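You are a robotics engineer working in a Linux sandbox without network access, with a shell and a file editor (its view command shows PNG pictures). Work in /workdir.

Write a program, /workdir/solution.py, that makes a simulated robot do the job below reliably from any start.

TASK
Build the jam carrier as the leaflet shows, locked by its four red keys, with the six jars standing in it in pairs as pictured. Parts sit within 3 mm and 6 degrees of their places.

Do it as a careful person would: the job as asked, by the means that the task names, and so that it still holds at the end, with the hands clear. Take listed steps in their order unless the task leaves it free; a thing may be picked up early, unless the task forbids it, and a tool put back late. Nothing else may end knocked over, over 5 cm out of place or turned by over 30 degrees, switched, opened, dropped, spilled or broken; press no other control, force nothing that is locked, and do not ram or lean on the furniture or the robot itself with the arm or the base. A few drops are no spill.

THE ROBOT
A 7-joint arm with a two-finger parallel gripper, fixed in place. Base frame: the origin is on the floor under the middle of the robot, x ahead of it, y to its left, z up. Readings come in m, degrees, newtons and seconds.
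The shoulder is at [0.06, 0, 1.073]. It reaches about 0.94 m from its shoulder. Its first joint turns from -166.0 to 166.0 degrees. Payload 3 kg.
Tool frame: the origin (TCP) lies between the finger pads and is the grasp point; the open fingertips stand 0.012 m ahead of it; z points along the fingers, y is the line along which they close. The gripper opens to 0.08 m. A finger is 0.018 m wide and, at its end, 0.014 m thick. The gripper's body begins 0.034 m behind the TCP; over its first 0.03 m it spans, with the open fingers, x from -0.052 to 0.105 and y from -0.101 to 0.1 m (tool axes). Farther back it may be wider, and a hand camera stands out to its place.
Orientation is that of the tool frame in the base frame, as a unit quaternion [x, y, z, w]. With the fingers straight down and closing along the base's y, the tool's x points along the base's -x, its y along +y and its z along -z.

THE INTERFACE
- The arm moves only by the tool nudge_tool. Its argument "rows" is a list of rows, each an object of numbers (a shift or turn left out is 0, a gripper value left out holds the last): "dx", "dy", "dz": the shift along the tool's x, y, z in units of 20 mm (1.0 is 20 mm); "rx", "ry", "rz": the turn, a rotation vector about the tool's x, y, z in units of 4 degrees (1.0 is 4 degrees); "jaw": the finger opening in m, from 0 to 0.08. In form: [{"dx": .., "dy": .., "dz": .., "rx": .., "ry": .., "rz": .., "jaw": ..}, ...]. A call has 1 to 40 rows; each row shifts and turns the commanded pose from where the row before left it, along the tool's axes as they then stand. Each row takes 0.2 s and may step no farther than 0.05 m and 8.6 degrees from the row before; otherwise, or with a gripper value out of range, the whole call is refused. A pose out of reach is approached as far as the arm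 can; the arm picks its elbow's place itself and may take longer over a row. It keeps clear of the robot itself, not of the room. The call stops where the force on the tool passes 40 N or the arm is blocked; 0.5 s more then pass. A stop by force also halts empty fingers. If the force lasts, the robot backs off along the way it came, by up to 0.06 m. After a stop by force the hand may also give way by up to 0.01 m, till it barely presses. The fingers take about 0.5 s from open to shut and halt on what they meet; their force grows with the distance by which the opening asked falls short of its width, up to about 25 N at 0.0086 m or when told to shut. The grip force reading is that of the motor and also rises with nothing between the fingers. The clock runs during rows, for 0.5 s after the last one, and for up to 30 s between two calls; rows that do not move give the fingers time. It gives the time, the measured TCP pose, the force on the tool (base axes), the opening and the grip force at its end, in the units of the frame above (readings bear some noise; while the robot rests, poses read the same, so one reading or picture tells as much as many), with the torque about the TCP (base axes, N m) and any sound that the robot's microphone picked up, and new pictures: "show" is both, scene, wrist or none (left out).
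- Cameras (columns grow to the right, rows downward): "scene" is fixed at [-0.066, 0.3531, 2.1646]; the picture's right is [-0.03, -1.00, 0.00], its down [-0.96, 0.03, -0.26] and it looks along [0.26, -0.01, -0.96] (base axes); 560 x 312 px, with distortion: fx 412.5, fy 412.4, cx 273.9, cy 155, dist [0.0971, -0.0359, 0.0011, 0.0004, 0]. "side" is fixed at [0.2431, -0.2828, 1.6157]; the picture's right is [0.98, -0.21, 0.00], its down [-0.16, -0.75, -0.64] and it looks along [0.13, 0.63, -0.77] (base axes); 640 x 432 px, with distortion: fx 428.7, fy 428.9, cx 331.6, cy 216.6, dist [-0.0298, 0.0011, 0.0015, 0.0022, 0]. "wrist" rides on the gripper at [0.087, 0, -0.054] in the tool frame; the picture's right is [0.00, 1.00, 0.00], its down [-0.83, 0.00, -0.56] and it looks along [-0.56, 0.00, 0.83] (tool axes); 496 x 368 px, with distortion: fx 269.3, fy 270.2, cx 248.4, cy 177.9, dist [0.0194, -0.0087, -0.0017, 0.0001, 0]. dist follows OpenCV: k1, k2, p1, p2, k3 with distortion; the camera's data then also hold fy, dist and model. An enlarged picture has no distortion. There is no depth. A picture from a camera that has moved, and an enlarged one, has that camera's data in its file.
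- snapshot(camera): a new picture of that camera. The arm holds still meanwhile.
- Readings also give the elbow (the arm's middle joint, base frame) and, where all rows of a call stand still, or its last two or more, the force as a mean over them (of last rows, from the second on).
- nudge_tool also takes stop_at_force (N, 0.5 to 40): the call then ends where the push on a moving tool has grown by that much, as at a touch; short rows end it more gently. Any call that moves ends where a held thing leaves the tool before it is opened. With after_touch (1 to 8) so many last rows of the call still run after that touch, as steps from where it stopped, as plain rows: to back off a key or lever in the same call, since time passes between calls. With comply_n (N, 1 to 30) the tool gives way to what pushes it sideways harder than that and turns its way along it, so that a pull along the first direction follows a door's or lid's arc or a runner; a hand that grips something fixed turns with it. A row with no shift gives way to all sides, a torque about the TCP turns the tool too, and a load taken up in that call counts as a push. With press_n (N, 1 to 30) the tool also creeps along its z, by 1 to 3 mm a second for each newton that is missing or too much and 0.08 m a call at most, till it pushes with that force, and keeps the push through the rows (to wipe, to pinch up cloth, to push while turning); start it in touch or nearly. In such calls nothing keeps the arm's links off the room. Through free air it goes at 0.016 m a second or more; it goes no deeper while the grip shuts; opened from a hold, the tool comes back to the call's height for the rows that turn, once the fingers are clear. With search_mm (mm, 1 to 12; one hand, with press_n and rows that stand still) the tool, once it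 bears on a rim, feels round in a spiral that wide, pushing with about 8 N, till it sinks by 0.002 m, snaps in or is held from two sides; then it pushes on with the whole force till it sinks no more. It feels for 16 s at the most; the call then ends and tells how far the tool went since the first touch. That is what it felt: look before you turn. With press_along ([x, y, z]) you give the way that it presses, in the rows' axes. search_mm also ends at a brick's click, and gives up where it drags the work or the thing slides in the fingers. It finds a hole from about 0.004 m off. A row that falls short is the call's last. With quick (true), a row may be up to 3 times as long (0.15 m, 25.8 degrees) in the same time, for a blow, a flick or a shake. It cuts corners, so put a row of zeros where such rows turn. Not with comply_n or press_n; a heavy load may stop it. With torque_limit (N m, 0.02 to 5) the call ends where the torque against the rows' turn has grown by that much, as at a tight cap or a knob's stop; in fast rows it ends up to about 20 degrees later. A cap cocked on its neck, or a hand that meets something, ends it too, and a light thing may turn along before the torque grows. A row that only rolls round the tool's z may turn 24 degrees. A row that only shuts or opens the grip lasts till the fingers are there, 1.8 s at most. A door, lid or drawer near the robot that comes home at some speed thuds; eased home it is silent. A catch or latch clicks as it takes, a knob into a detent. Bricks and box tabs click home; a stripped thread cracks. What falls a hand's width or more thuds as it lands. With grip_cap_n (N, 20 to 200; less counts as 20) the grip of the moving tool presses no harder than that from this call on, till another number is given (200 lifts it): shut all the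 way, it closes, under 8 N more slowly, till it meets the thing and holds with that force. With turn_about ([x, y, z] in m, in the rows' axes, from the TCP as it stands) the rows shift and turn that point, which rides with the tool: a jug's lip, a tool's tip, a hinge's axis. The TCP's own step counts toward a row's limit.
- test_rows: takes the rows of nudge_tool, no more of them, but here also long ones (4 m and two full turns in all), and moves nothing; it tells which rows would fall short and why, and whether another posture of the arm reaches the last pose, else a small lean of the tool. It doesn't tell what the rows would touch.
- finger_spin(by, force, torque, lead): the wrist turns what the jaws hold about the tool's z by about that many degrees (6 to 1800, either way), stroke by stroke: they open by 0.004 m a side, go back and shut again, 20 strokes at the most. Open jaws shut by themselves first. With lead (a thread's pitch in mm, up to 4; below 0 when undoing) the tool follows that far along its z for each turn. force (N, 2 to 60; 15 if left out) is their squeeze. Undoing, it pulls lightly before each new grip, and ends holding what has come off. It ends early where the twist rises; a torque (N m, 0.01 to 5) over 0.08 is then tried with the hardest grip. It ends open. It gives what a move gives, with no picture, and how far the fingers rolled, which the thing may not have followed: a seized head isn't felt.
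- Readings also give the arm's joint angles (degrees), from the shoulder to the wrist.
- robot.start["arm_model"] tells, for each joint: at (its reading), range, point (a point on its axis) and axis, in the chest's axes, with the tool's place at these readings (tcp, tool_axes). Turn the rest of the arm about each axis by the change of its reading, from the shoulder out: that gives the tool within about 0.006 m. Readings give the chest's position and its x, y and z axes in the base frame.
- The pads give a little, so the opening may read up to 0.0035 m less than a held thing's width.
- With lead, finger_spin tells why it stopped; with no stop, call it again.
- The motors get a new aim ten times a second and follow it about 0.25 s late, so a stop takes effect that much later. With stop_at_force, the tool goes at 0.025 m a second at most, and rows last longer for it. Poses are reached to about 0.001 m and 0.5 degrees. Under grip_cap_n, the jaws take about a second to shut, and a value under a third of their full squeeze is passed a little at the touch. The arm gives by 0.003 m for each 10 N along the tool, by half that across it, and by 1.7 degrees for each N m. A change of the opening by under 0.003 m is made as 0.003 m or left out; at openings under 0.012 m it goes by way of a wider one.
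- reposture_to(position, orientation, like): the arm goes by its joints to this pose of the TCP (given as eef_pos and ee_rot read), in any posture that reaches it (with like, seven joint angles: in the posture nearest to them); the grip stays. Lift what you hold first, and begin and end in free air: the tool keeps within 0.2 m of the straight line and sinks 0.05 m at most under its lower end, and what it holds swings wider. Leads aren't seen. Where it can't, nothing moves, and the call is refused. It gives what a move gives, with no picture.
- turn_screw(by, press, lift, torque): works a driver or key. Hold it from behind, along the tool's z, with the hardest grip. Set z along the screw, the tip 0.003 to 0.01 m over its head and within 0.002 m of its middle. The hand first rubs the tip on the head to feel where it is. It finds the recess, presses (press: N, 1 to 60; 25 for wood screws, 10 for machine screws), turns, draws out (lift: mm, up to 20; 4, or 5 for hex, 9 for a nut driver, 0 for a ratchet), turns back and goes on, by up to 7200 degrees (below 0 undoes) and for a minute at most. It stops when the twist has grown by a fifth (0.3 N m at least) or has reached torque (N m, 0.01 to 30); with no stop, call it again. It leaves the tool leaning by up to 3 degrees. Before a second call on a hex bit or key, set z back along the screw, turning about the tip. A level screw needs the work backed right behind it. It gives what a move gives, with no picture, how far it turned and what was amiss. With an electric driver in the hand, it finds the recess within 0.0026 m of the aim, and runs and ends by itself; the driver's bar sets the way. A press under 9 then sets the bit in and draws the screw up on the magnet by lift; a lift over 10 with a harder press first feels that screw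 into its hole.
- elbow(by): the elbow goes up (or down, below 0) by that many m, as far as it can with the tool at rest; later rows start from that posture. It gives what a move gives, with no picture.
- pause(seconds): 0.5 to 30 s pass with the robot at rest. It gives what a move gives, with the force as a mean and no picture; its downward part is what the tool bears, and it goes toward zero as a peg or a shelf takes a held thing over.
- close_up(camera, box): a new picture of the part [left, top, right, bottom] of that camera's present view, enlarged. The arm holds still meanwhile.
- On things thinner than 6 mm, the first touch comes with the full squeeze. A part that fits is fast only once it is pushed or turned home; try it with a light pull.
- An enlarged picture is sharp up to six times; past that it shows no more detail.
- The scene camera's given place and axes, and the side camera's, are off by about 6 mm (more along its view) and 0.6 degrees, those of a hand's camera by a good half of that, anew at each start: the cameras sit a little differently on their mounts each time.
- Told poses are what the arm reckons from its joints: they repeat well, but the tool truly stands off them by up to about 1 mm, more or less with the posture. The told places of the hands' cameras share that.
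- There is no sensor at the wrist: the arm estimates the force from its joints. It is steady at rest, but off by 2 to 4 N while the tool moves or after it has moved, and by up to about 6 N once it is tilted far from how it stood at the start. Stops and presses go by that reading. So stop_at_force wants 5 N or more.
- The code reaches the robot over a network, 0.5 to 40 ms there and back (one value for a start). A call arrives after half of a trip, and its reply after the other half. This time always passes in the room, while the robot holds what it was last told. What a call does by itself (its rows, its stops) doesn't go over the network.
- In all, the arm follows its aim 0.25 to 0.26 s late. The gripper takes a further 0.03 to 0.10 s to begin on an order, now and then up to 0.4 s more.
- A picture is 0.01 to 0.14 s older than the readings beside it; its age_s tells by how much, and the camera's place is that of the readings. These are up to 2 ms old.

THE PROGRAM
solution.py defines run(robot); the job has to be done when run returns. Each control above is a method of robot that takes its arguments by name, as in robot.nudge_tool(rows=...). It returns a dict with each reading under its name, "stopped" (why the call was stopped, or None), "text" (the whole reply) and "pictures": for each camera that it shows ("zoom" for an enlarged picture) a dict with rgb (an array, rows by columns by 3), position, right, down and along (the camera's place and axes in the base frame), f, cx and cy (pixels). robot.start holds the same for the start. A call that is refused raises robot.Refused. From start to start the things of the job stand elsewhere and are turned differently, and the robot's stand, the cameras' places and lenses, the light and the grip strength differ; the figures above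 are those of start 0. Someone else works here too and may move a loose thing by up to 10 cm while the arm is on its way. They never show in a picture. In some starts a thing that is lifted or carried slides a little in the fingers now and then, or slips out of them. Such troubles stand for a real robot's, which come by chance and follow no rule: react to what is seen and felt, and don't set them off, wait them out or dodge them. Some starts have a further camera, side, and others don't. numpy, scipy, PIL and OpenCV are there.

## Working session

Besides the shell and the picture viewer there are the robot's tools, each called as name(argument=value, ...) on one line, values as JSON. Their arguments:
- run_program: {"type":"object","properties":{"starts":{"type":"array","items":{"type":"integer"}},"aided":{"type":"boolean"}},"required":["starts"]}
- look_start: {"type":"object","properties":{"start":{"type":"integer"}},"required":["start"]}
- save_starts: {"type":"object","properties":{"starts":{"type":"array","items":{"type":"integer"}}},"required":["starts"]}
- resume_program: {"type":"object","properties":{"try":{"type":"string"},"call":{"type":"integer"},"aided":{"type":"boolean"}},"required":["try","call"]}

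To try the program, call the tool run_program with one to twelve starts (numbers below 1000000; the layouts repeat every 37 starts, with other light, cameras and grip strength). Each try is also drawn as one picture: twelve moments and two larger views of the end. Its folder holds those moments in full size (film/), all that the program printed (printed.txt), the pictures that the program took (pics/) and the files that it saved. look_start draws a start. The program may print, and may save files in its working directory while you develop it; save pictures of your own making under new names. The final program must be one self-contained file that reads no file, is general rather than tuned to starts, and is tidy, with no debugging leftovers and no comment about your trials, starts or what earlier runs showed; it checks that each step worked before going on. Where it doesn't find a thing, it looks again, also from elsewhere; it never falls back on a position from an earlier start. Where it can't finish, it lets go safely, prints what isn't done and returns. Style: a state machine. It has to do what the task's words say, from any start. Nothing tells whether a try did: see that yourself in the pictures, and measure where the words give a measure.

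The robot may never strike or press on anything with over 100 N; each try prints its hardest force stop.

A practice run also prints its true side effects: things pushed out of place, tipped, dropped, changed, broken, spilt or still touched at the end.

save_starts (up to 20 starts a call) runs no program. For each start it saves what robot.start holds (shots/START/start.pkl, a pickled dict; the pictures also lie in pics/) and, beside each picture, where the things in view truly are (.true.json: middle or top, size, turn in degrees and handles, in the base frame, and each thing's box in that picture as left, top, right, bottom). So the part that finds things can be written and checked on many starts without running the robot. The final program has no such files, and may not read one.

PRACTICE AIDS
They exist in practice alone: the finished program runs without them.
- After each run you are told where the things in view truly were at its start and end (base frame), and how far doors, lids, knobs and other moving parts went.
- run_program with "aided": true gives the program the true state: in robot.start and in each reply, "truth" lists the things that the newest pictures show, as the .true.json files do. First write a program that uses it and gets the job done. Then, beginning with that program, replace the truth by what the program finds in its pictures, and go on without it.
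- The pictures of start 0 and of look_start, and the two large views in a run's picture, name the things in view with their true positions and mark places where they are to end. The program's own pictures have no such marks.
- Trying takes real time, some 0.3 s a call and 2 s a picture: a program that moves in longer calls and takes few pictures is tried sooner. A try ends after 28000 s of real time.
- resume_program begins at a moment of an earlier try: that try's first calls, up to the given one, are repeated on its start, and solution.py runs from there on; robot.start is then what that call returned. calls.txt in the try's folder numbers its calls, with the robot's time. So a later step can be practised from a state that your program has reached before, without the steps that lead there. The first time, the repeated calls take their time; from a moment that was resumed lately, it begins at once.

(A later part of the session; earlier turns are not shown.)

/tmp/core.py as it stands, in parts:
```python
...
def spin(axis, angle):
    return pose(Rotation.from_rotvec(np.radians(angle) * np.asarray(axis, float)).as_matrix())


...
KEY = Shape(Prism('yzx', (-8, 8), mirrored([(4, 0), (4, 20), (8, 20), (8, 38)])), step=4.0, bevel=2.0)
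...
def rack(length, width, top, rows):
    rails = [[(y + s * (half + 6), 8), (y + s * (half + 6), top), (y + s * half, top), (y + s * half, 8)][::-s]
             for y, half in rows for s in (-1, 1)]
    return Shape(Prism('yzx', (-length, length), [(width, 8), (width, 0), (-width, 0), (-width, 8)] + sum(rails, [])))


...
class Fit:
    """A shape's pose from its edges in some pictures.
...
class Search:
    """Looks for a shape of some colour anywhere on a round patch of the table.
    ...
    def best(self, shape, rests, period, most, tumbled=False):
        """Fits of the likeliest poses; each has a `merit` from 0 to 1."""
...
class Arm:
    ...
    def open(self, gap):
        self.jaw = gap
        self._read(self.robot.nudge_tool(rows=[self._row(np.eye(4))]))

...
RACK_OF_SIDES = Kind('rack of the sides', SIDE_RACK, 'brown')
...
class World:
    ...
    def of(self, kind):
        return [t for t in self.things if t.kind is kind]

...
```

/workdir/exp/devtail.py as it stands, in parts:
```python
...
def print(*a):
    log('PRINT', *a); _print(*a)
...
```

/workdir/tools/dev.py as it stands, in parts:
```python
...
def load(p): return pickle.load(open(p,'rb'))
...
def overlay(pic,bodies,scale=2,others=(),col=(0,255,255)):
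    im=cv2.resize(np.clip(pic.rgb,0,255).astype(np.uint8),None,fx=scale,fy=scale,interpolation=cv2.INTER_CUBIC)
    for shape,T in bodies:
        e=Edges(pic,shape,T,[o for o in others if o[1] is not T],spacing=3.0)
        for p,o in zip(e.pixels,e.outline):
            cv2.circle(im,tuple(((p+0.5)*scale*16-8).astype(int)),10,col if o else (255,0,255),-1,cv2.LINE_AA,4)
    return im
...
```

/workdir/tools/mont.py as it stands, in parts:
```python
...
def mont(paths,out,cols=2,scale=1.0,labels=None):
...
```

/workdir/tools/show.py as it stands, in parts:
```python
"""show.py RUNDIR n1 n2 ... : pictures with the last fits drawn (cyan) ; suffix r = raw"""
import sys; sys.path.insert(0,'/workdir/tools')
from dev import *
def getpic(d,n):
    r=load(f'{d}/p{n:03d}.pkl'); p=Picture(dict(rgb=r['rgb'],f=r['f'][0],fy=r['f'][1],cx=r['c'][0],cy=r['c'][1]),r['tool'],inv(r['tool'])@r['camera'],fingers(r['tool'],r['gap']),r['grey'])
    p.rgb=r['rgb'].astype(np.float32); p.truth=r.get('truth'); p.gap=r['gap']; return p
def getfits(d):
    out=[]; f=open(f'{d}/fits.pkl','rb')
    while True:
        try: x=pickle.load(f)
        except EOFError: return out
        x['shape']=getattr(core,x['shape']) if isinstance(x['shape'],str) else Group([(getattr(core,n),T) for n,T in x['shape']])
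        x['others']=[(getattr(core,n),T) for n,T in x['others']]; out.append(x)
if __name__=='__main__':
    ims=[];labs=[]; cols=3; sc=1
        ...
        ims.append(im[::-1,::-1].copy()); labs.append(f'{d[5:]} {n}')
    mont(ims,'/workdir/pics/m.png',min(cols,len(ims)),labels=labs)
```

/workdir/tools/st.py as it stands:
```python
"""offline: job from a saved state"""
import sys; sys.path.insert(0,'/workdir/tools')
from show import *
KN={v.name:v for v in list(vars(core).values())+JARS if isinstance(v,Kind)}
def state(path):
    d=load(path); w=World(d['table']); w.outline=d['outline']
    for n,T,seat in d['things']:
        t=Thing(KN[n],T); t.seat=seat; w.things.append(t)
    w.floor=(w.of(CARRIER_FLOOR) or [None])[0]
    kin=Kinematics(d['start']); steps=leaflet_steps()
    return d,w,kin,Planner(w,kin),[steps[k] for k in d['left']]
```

```bash
cd /workdir && for s in 4 12; do echo "=== $s"; grep -E -B1 "STOP|TROUBLE|FOUND|SOUND" runs/019_start$s/log.txt | grep -E "STOP|TROUBLE|FOUND|SOUND|==" | sed 's/ cpu.*//; s/(the readings.*//; s/; the commanded.*//' | cut -c1-170 | head -60; done; grep -B12 "TROUBLE" runs/019_start9/log.txt | cut -c1-170
```

```text
=== 4
== survey left 19 call 0 t 0
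FOUND key [9, 10] (array([467.2, 245.1, 758.4]), 'up', array([0., 0., 1.]))
FOUND key [11, 12] (array([509.3, 111.6, 759.1]), 'up', array([-0., 0., 1.]))
FOUND key [13, 14] (array([686.8, 106.1, 758.4]), 'up', array([-0., -0., 1.]))
FOUND key [15, 16] (array([513.9, 72. , 759.]), 'up', array([0., 0., -1.]))
TROUBLE the hand did not get through: None call 125 pic 45
STOP nudge_tool stopped in row 5: the force on the tool passed its limit at 40 N 
TROUBLE the hand did not get through: stopped in row 5: the force on the tool passed its limit at 40 N 
STOP nudge_tool stopped in row 5: the force on the tool passed its limit at 60 N 
TROUBLE the hand did not get through: stopped in row 5: the force on the tool passed its limit at 60 N 
TROUBLE the end does not go in call 170 pic 59
TROUBLE the end does not go in call 185 pic 63
== lift end call 219 t 339.6
STOP nudge_tool stopped in row 4: the held thing left the tool
TROUBLE the hand did not get through: stopped in row 4: the held thing left the tool
FOUND end [75, 76] (array([389. , 695.1, 828.]), 'up', array([-0., -0., 1.]))
FOUND end [77, 78] None
TROUBLE the end does not go in call 256 pic 85
TROUBLE the bar is not where it was call 455 pic 145
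== search side call 457 t 651.2
FOUND bar [146, 147] (array([754.7, 307.2, 747.2]), 'up', array([0., 0., 1.]))
FOUND bar [148, 149] (array([754.8, 308.2, 747.3]), 'up', array([-0., 0., 1.]))
STOP reposture_to the held thing left the tool
TROUBLE the arm was stopped on its way: the held thing left the tool
FOUND long divider [154, 155] (array([231.3, 593.5, 764.2]), 'up', array([-0., -1., 0.]))
FOUND long divider [156, 157] None
STOP nudge_tool stopped in row 4: the force on the tool changed by as much as was asked
TROUBLE the arm was stopped on its way: None call 520 pic 165
STOP nudge_tool stopped in row 3: the force on the tool changed by as much as was asked
TROUBLE the long divider does not go in call 548 pic 172
STOP nudge_tool stopped in row 3: the force on the tool changed by as much as was asked
TROUBLE the long divider does not go in call 560 pic 176
STOP nudge_tool stopped in row 3: the force on the tool changed by as much as was asked
TROUBLE the long divider does not go in call 572 pic 180
STOP nudge_tool stopped in row 4: the force on the tool changed by as much as was asked
STOP reposture_to the held thing left the tool
SOUND ['heard: thud']
TROUBLE the arm was stopped on its way: the held thing left the tool
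FOUND key [291, 292, 293] (array([728.4, 122.6, 748.]), 'up', array([0., 1., -0.]))
FOUND key [294, 295] (array([726.8, 123.1, 749.1]), 'up', array([0., 1., -0.]))
TROUBLE the key does not go in call 959 pic 307
TROUBLE the key does not go in call 970 pic 310
STOP nudge_tool stopped in row 4: the held thing left the tool
SOUND ['heard: thud']
TROUBLE the arm was stopped on its way: stopped in row 4: the held thing left the tool
FOUND key [318, 319] (array([724.7, 312. , 759.1]), 'up', array([-0., 0., 1.]))
FOUND key [320, 321] (array([724.6, 313.7, 758.8]), 'up', array([-0., -0., 1.]))
TROUBLE the key does not go in call 1030 pic 327
TROUBLE the key has slid too far in the fingers call 1033 pic 328
TROUBLE the key does not go in call 1069 pic 337
TROUBLE the key does not go in call 1080 pic 340
=== 12
== survey left 19 call 0 t 0
FOUND key [9, 10] (array([482.6, 330.6, 758.3]), 'up', array([0., -0., 1.]))
FOUND key [11, 12] (array([594.4, 90.1, 758.6]), 'up', array([-0., 0., 1.]))
FOUND key [13, 14] (array([519.1, 166.9, 758.2]), 'up', array([-0., -0., 1.]))
FOUND key [15, 16] (array([628.7, 221.3, 758.]), 'up', array([0., -0., 1.]))
STOP nudge_tool stopped in row 6: the force on the tool changed by as much as was asked
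== lift quince jar call 407 t 545.0
STOP nudge_tool stopped in row 2: the held thing left the tool
TROUBLE the hand did not get through: stopped in row 2: the held thing left the tool
FOUND quince jar [139, 140, 141] (array([682.2, 24.7, 765.5]), 'up', array([-1., -0., -0.]))
FOUND quince jar [142, 143] None
STOP nudge_tool stopped in row 4: the held thing left the tool
SOUND ['heard: thud']
TROUBLE the arm was stopped on its way: stopped in row 4: the held thing left the tool
FOUND bar [199, 200] (array([310.2, 442.8, 750.6]), 'up', array([-0. , 0.6, 0.8]))
FOUND bar [201, 202] (array([311. , 445.9, 746.8]), 'up', array([-0., -0., 1.]))
TROUBLE the bar does not go in call 636 pic 209
TROUBLE the bar does not go in call 649 pic 213
== choose left 4 call 661 t 866.0
TROUBLE no way is found to bring the bar to its place call 661 pic 216
== search left 4 call 663 t 869.0
FOUND bar [217, 218] (array([748.1, 261.7, 755.]), 'up', array([-0. , -0.3, 0.9]))
FOUND bar [219, 220] (array([750.9, 263. , 748.3]), 'up', array([0., 0., 1.]))
TROUBLE the bar does not go in call 694 pic 227
STOP nudge_tool stopped in row 5: the force on the tool changed by as much as was asked
TROUBLE the bar does not go in call 707 pic 231
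STOP nudge_tool stopped in row 6: the force on the tool changed by as much as was asked
TROUBLE the bar does not go in call 739 pic 241
TROUBLE the bar does not go in call 753 pic 245
fit see_held END [24] six [-0.7 0. 0.8 -0. 0.3 -0.] sup 0.86 n 165
== slide_on end call 65 t 106.4 cpu 25 mb 288 q [38. 30. -2. 90. 8. 51. -34.]
fit see_held END [25] six [0.7 -0. 0.1 -0. -0.6 0.] sup 0.85 n 159
fit see_carrier group [25] six [0.4 -0.1 0.1 0.1 -0. -0.] sup 0.82 n 205
move go True err [-0.1 0.3 0.9] ang 0.37 F [2.4 2.4 2.6] gap 10.1 part-seat [-46.9 -0.5 -0.1 -0.3 -0.1 0.2]
fit see_held END [26] six [0.7 -0.2 -0.3 -0. 0.8 0.] sup 0.90 n 176
fit see_carrier group [26] six [-0.2 -0.6 -0.5 0. -0. -0.1] sup 0.89 n 172
move slide True err [0.3 0.5 0.5] ang 0.20 F [0.8 0.2 2.5] gap 10.1 part-seat [-40. 0.7 1. 0.9 0. -0.2]
move slide True err [-0.5 0.4 0.3] ang 0.28 F [-0. 1.4 0.6] gap 10.1 part-seat [-24.9 0.4 0.7 0.9 0.2 -0.2]
fit see_held END [27] six [-0.8 -0. 0.3 0.5 -0.4 -0.2] sup 0.89 n 176
fit see_carrier group [27] six [1.5 -0.5 -0.7 0. -0. 0.7] sup 0.87 n 157
expect 3.9 of 3.5 [-3.7 0.4 0.8 0.5 0.7 -0.8]
TROUBLE the end does not go in call 75 pic 27
```

```bash
cd /workdir && export OMP_NUM_THREADS=1; cat > /tmp/stu.py <<'E'
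import sys; sys.path.insert(0,'/workdir/tools')
from st import *
def recs(d):
    out=[]; f=open(d+'/recs.pkl','rb')
    while True:
        try: out.append(pickle.load(f))
        except EOFError: return out
if __name__=='__main__':
  ims=[]
  for s,first in ((6,135),(4,77),(4,156),(12,142),(17,45),(0,217)):
    d=f'runs/019_start{s}'; r=[r for r in recs(d) if r['pics'][0]==first][0]
    pics=[getpic(d,n) for n in r['pics']]; known=[(getattr(core,n),T,c) for n,T,c in r['known']]; kind=KN[r['kind']]
    S=Search(pics,kind.colour,known,r['middle'],r['radius'])
    for tumbled in (False,True):
        fits=S.best(kind.shape,kind.rests,360,4,tumbled)
        print(s,kind.name,tumbled,[('%.2f/%.2f'%(f.merit,f.support)) for f in fits])
    ims+=[np.hstack([p.rgb.astype(np.uint8),np.repeat(((e+1)*127).astype(np.uint8)[...,None],3,2)])[::-1,::-1] for p,e in zip(pics[:1],S.evidence)]
  mont(ims,'/workdir/pics/m.png',2)
E
python /tmp/stu.py
cat > /tmp/yaw.py <<'E'
import sys; sys.path.insert(0,'/workdir/tools')
from show import *
for s in (0,1,4,6,9,12):
    d=f'runs/019_start{s}'; F=getfits(d); line=f'{s}:'
    for i,x in enumerate(F):
        if x['shape'] is KEY and x['who']=='sight' and len(x['pics'])==2:
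            pics=[getpic(d,n) for n in x['pics']]
            a,b=[Fit(KEY,x['pose']@spin(Z,t),pics,(2,2,.8,.3,.3,3),x['frame'],x['others'],'red') for t in (0,90)]
            line+=f' {x["pics"][0]}:{a.support:.2f}/{b.support:.2f}'
    print(line)
E
python /tmp/yaw.py; for k in END SIDE LONG SHORT LID KEY BAR; do echo -n "$k "; cat runs/019_start*/log.txt | grep "see_held $k" | sed 's/.*sup //; s/ n.*//' | sort -n | head -14 | tr '\n' ' '; echo; done
```

```text
6 quince jar False []
6 quince jar True []
4 end False ['0.23/0.10', '0.31/0.13', '0.21/0.08']
4 end True []
4 long divider False ['0.25/0.32', '0.37/0.73']
4 long divider True []
12 quince jar False []
12 quince jar True []
17 end False ['0.21/0.05', '0.13/0.04', '0.22/0.02']
17 end True []
0 key False ['0.41/0.41', '0.23/0.31', '0.44/0.43', '0.43/0.43', '0.01/0.00', '0.18/0.23', '0.01/0.00', '0.18/0.23', '0.18/0.33', '0.34/0.27', '0.18/0.34', '0.17/0.31']
0 key True []
0: 56:0.80/0.53 65:0.90/0.70 71:0.72/0.50 203:0.87/0.68 212:0.87/0.87 220:0.79/0.82 226:0.66/0.46
1: 52:0.80/0.60 58:0.90/0.46 67:0.86/0.84 73:0.91/0.46 211:0.84/0.81 220:0.89/0.89
4: 95:0.85/0.67 104:0.88/0.69 110:0.91/0.70 116:0.91/0.48 288:0.76/0.58 297:0.76/0.62 303:0.86/0.67 315:0.81/0.61 323:0.79/0.60 333:0.82/0.63
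6: 44:0.90/0.58 53:0.84/0.83 200:0.44/0.66 223:0.77/0.47 229:0.90/0.69 238:0.90/0.69
9: 48:0.89/0.57 57:0.83/0.53 189:0.81/0.83 198:0.84/0.56
12: 58:0.72/0.50 67:0.89/0.62
END 0.65 0.65 0.68 0.70 0.79 0.80 0.80 0.81 0.81 0.82 0.82 0.82 0.83 0.83 
SIDE 0.72 0.75 0.76 0.80 0.80 0.81 0.82 0.82 0.82 0.83 0.83 0.83 0.83 0.83 
LONG 0.70 0.72 0.73 0.74 0.74 0.74 0.77 0.78 0.78 0.79 0.81 0.81 0.81 0.82 
SHORT 0.69 0.74 0.74 0.75 0.75 0.80 0.82 0.83 0.83 0.83 0.83 0.84 0.85 0.85 
LID 0.76 0.80 0.80 0.82 0.82 0.82 0.82 0.82 0.82 0.82 0.83 0.83 0.84 0.84 
KEY 0.00 0.00 0.14 0.22 0.24 0.26 0.26 0.26 0.27 0.29 0.30 0.30 0.31 0.31 
BAR 0.65 0.65 0.65 0.67 0.67 0.67 0.68 0.68 0.68 0.69 0.69 0.69 0.69 0.69 
```

View /workdir/pics/m.png

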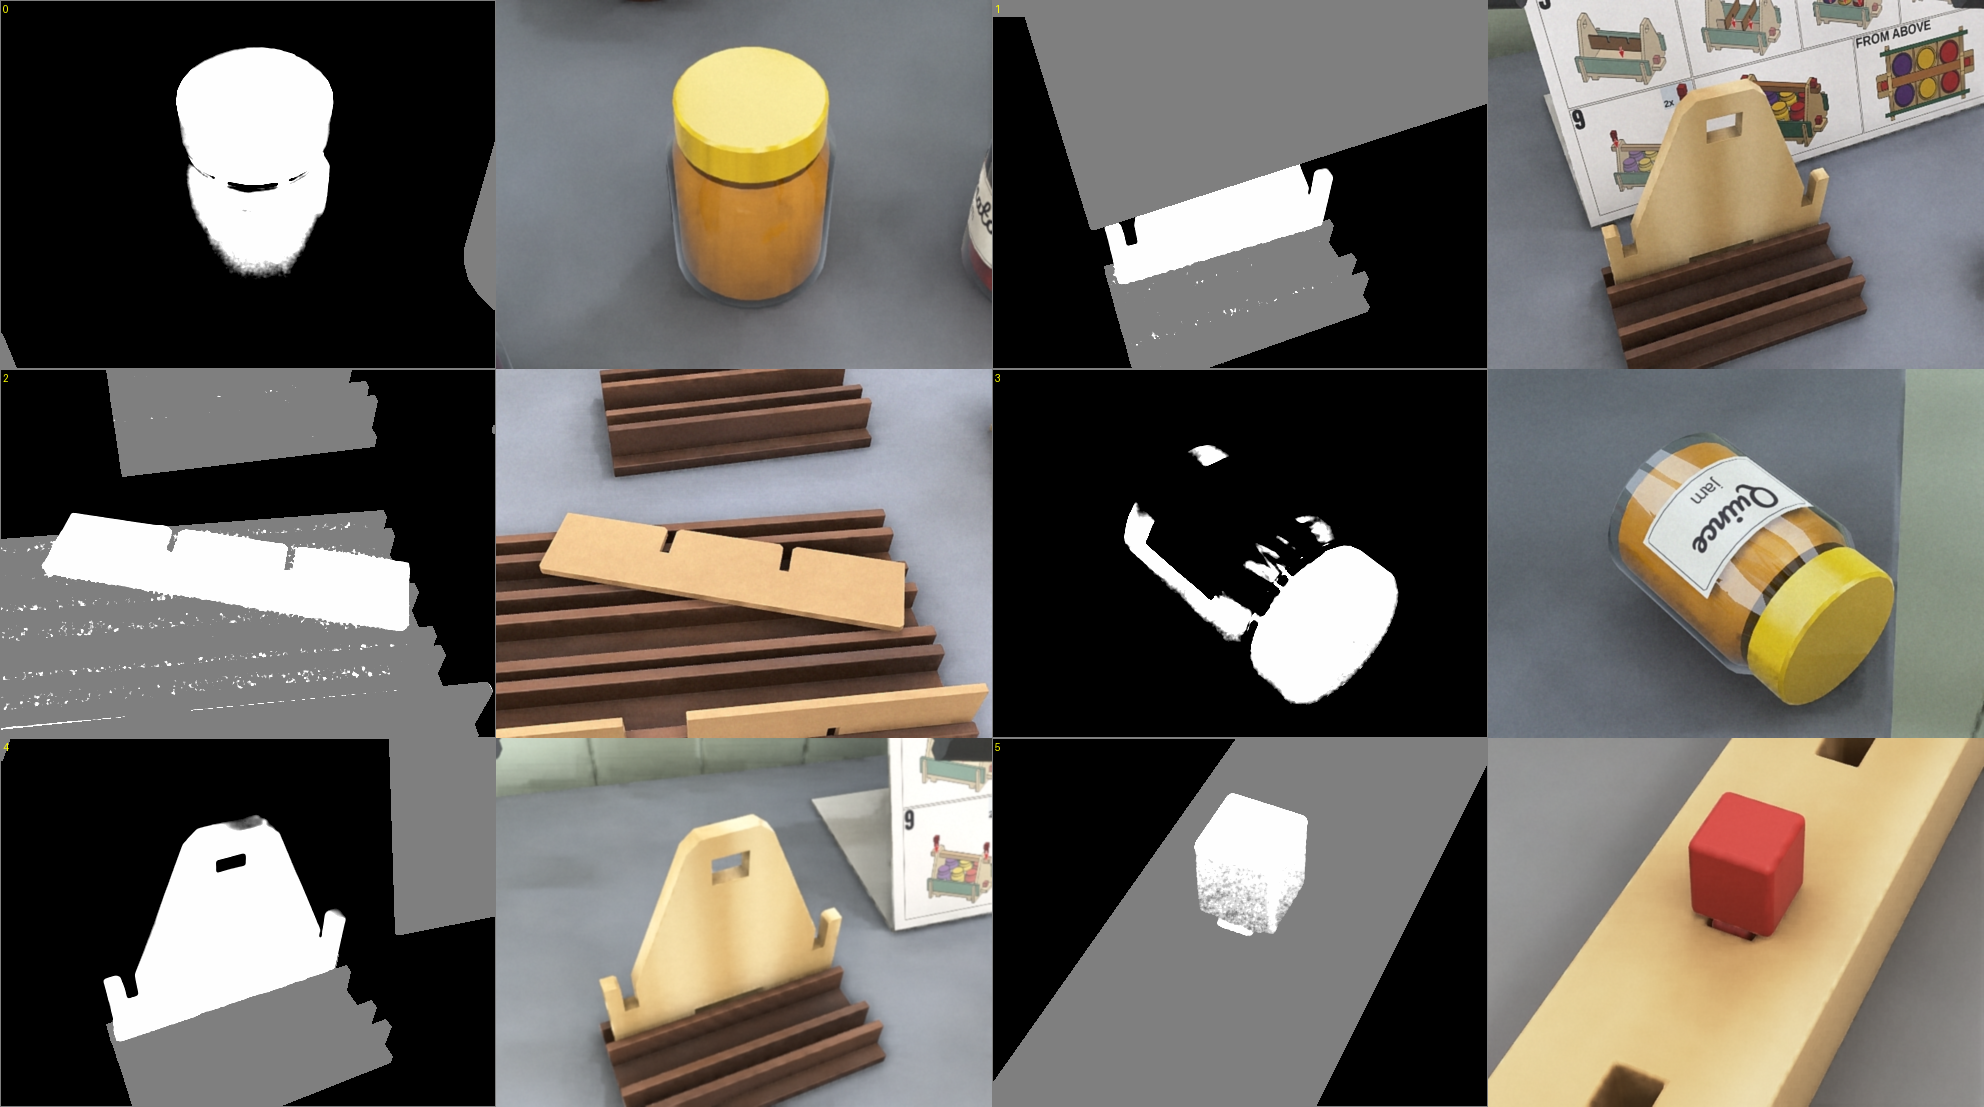

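```bash
cd /workdir && export OMP_NUM_THREADS=1; cat > /tmp/rk.py <<'E'
import sys; sys.path.insert(0,'/workdir/tools')
from st import *
d='runs/019_start4'; D,w,kin,P,steps=state(d+'/state_end.pkl'); R=w.of(RACK_OF_SIDES)[0]
pics=[getpic(d,n) for n in (154,155,156,157)]
for top in (20,22,24,26,28):
    S=rack(130,82,top,[(-60,2.5),(-20,2.5),(20,4.5),(60,4.5)])
    f=Fit(S,R.pose,pics,(2,2,.3,.1,.1,1),None,[],None); print(top,f.six,'%.3f'%f.support,f.seen)
    if top==22: ims=[overlay(p,[(S,f.pose)],2)[::-1,::-1] for p in pics[2:]]
mont(ims,'/workdir/pics/m.png',2)
E
python /tmp/rk.py; L=runs/019_start4/log.txt; n=$(grep -n "== slot_in" $L | head -1 | cut -d: -f1); sed -n "$((n-6)),$((n+14))p" $L | cut -c1-170;  grep -n "== slot_in" $L; cat runs/019_start*/log.txt | grep -A3 "== stand_jar" | grep -o "gap [0-9.]*" | sort | uniq -c | head -3;  cat runs/019_start*/log.txt | grep "move push" | grep -o "gap [0-9]*" | sort | uniq -c
```

```text
20 [ 1.65  0.87  1.7  -0.17 -0.2  -0.27] 0.414 3045
22 [ 1.63 -0.33  2.19  0.12  0.53  0.12] 0.528 2969
24 [ 1.07 -1.    1.22 -0.11  0.12 -0.14] 0.606 2983
26 [ 0.77 -1.05 -0.79 -0.21  0.09 -0.13] 0.588 2981
28 [ 1.01 -0.76 -1.96  0.17 -0.7   0.07] 0.440 3014
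fit sight LONG [159, 160] six [0. 0.1 0. 0.1 0. 0.] sup 0.94 n 457
== grip long divider call 498 t 711.6 cpu 151 mb 293 q [80. 39. -4. 102. -4. 47. -32.]
move grip True err [0.2 -0.2 -0.1] ang 0.31 F [-2.2 -1.2 1.1] gap 56.1
== lift long divider call 500 t 714.1 cpu 151 mb 293 q [79. 42. -4. 102. -4. 45. -32.]
== carry long divider call 502 t 716.5 cpu 151 mb 293 q [79. 31. -3. 103. -5. 54. -32.]
fit see_held LONG [161] six [-0.1 -0. -0.1 0. -0.2 -0.1] sup 0.89 n 193
== slot_in long divider call 507 t 725.5 cpu 151 mb 293 q [137. 24. -45. 132. -114. 51. -199.]
fit see_held LONG [162] six [-0.1 -0. 0.1 -0. 0. -0.] sup 0.86 n 195
fit see_held LONG [163] six [-0. 0. 0. -0. 0.1 -0.] sup 0.81 n 194
move go True err [0.1 -0.4 2.1] ang 0.27 F [-2.5 0.7 4.2] gap 40.9
move go True err [-0.1 -0. -0.7] ang 0.12 F [-1.7 1.2 1.8] gap 40.9
STOP nudge_tool stopped in row 4: the force on the tool changed by as much as was asked; the commanded pose now lies on the row's line, as far along as the tool got | clo
move push False err [-0. 0.2 2.9] ang 0.12 F [-3.4 1.9 1.6] gap 40.9
fit see_held LONG [164] six [-0.3 -0. -0.3 -0. -0.1 -0.1] sup 0.73 n 150
expect 3.4 of 5.0 [0. 0.5 3.3 -0.1 0.2 0.1]
== release long divider call 515 t 736.9 cpu 151 mb 293 q [122. 36. -28. 128. -115. 57. -190.]
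== verify long divider call 519 t 740.2 cpu 152 mb 293 q [124. 18. -31. 134. -115. 57. -202.]
fit sight LONG [165] six [1. -0.2 3.5 0.1 0.1 -0.1] sup 0.87 n 233
== choose left 13 call 519 t 740.2 cpu 152 mb 293 q [124. 18. -31. 134. -115. 57. -202.]
== locate long divider call 519 t 740.2 cpu 152 mb 293 q [124. 18. -31. 134. -115. 57. -202.]
move follow False err [16.9 -58. -48.2] ang 0.33 F [-2.8 1.5 1.] gap 18.0
401:== slot_in long divider call 507 t 725.5 cpu 151 mb 293 q [137. 24. -45. 132. -114. 51. -199.]
428:== slot_in long divider call 540 t 766.5 cpu 153 mb 293 q [88. 36. -1. 93. -21. 74. -34.]
442:== slot_in long divider call 552 t 781.1 cpu 153 mb 293 q [86. 37. 1. 93. -22. 75. -33.]
456:== slot_in long divider call 564 t 795.6 cpu 154 mb 293 q [86. 37. 2. 92. -23. 76. -32.]
471:== slot_in long divider call 576 t 810.3 cpu 154 mb 293 q [85. 38. 2. 92. -23. 76. -32.]
     29 gap 15
     13 gap 16
     15 gap 19
     15 gap 3
      8 gap 4
      1 gap 40
     36 gap 44
     12 gap 8
```

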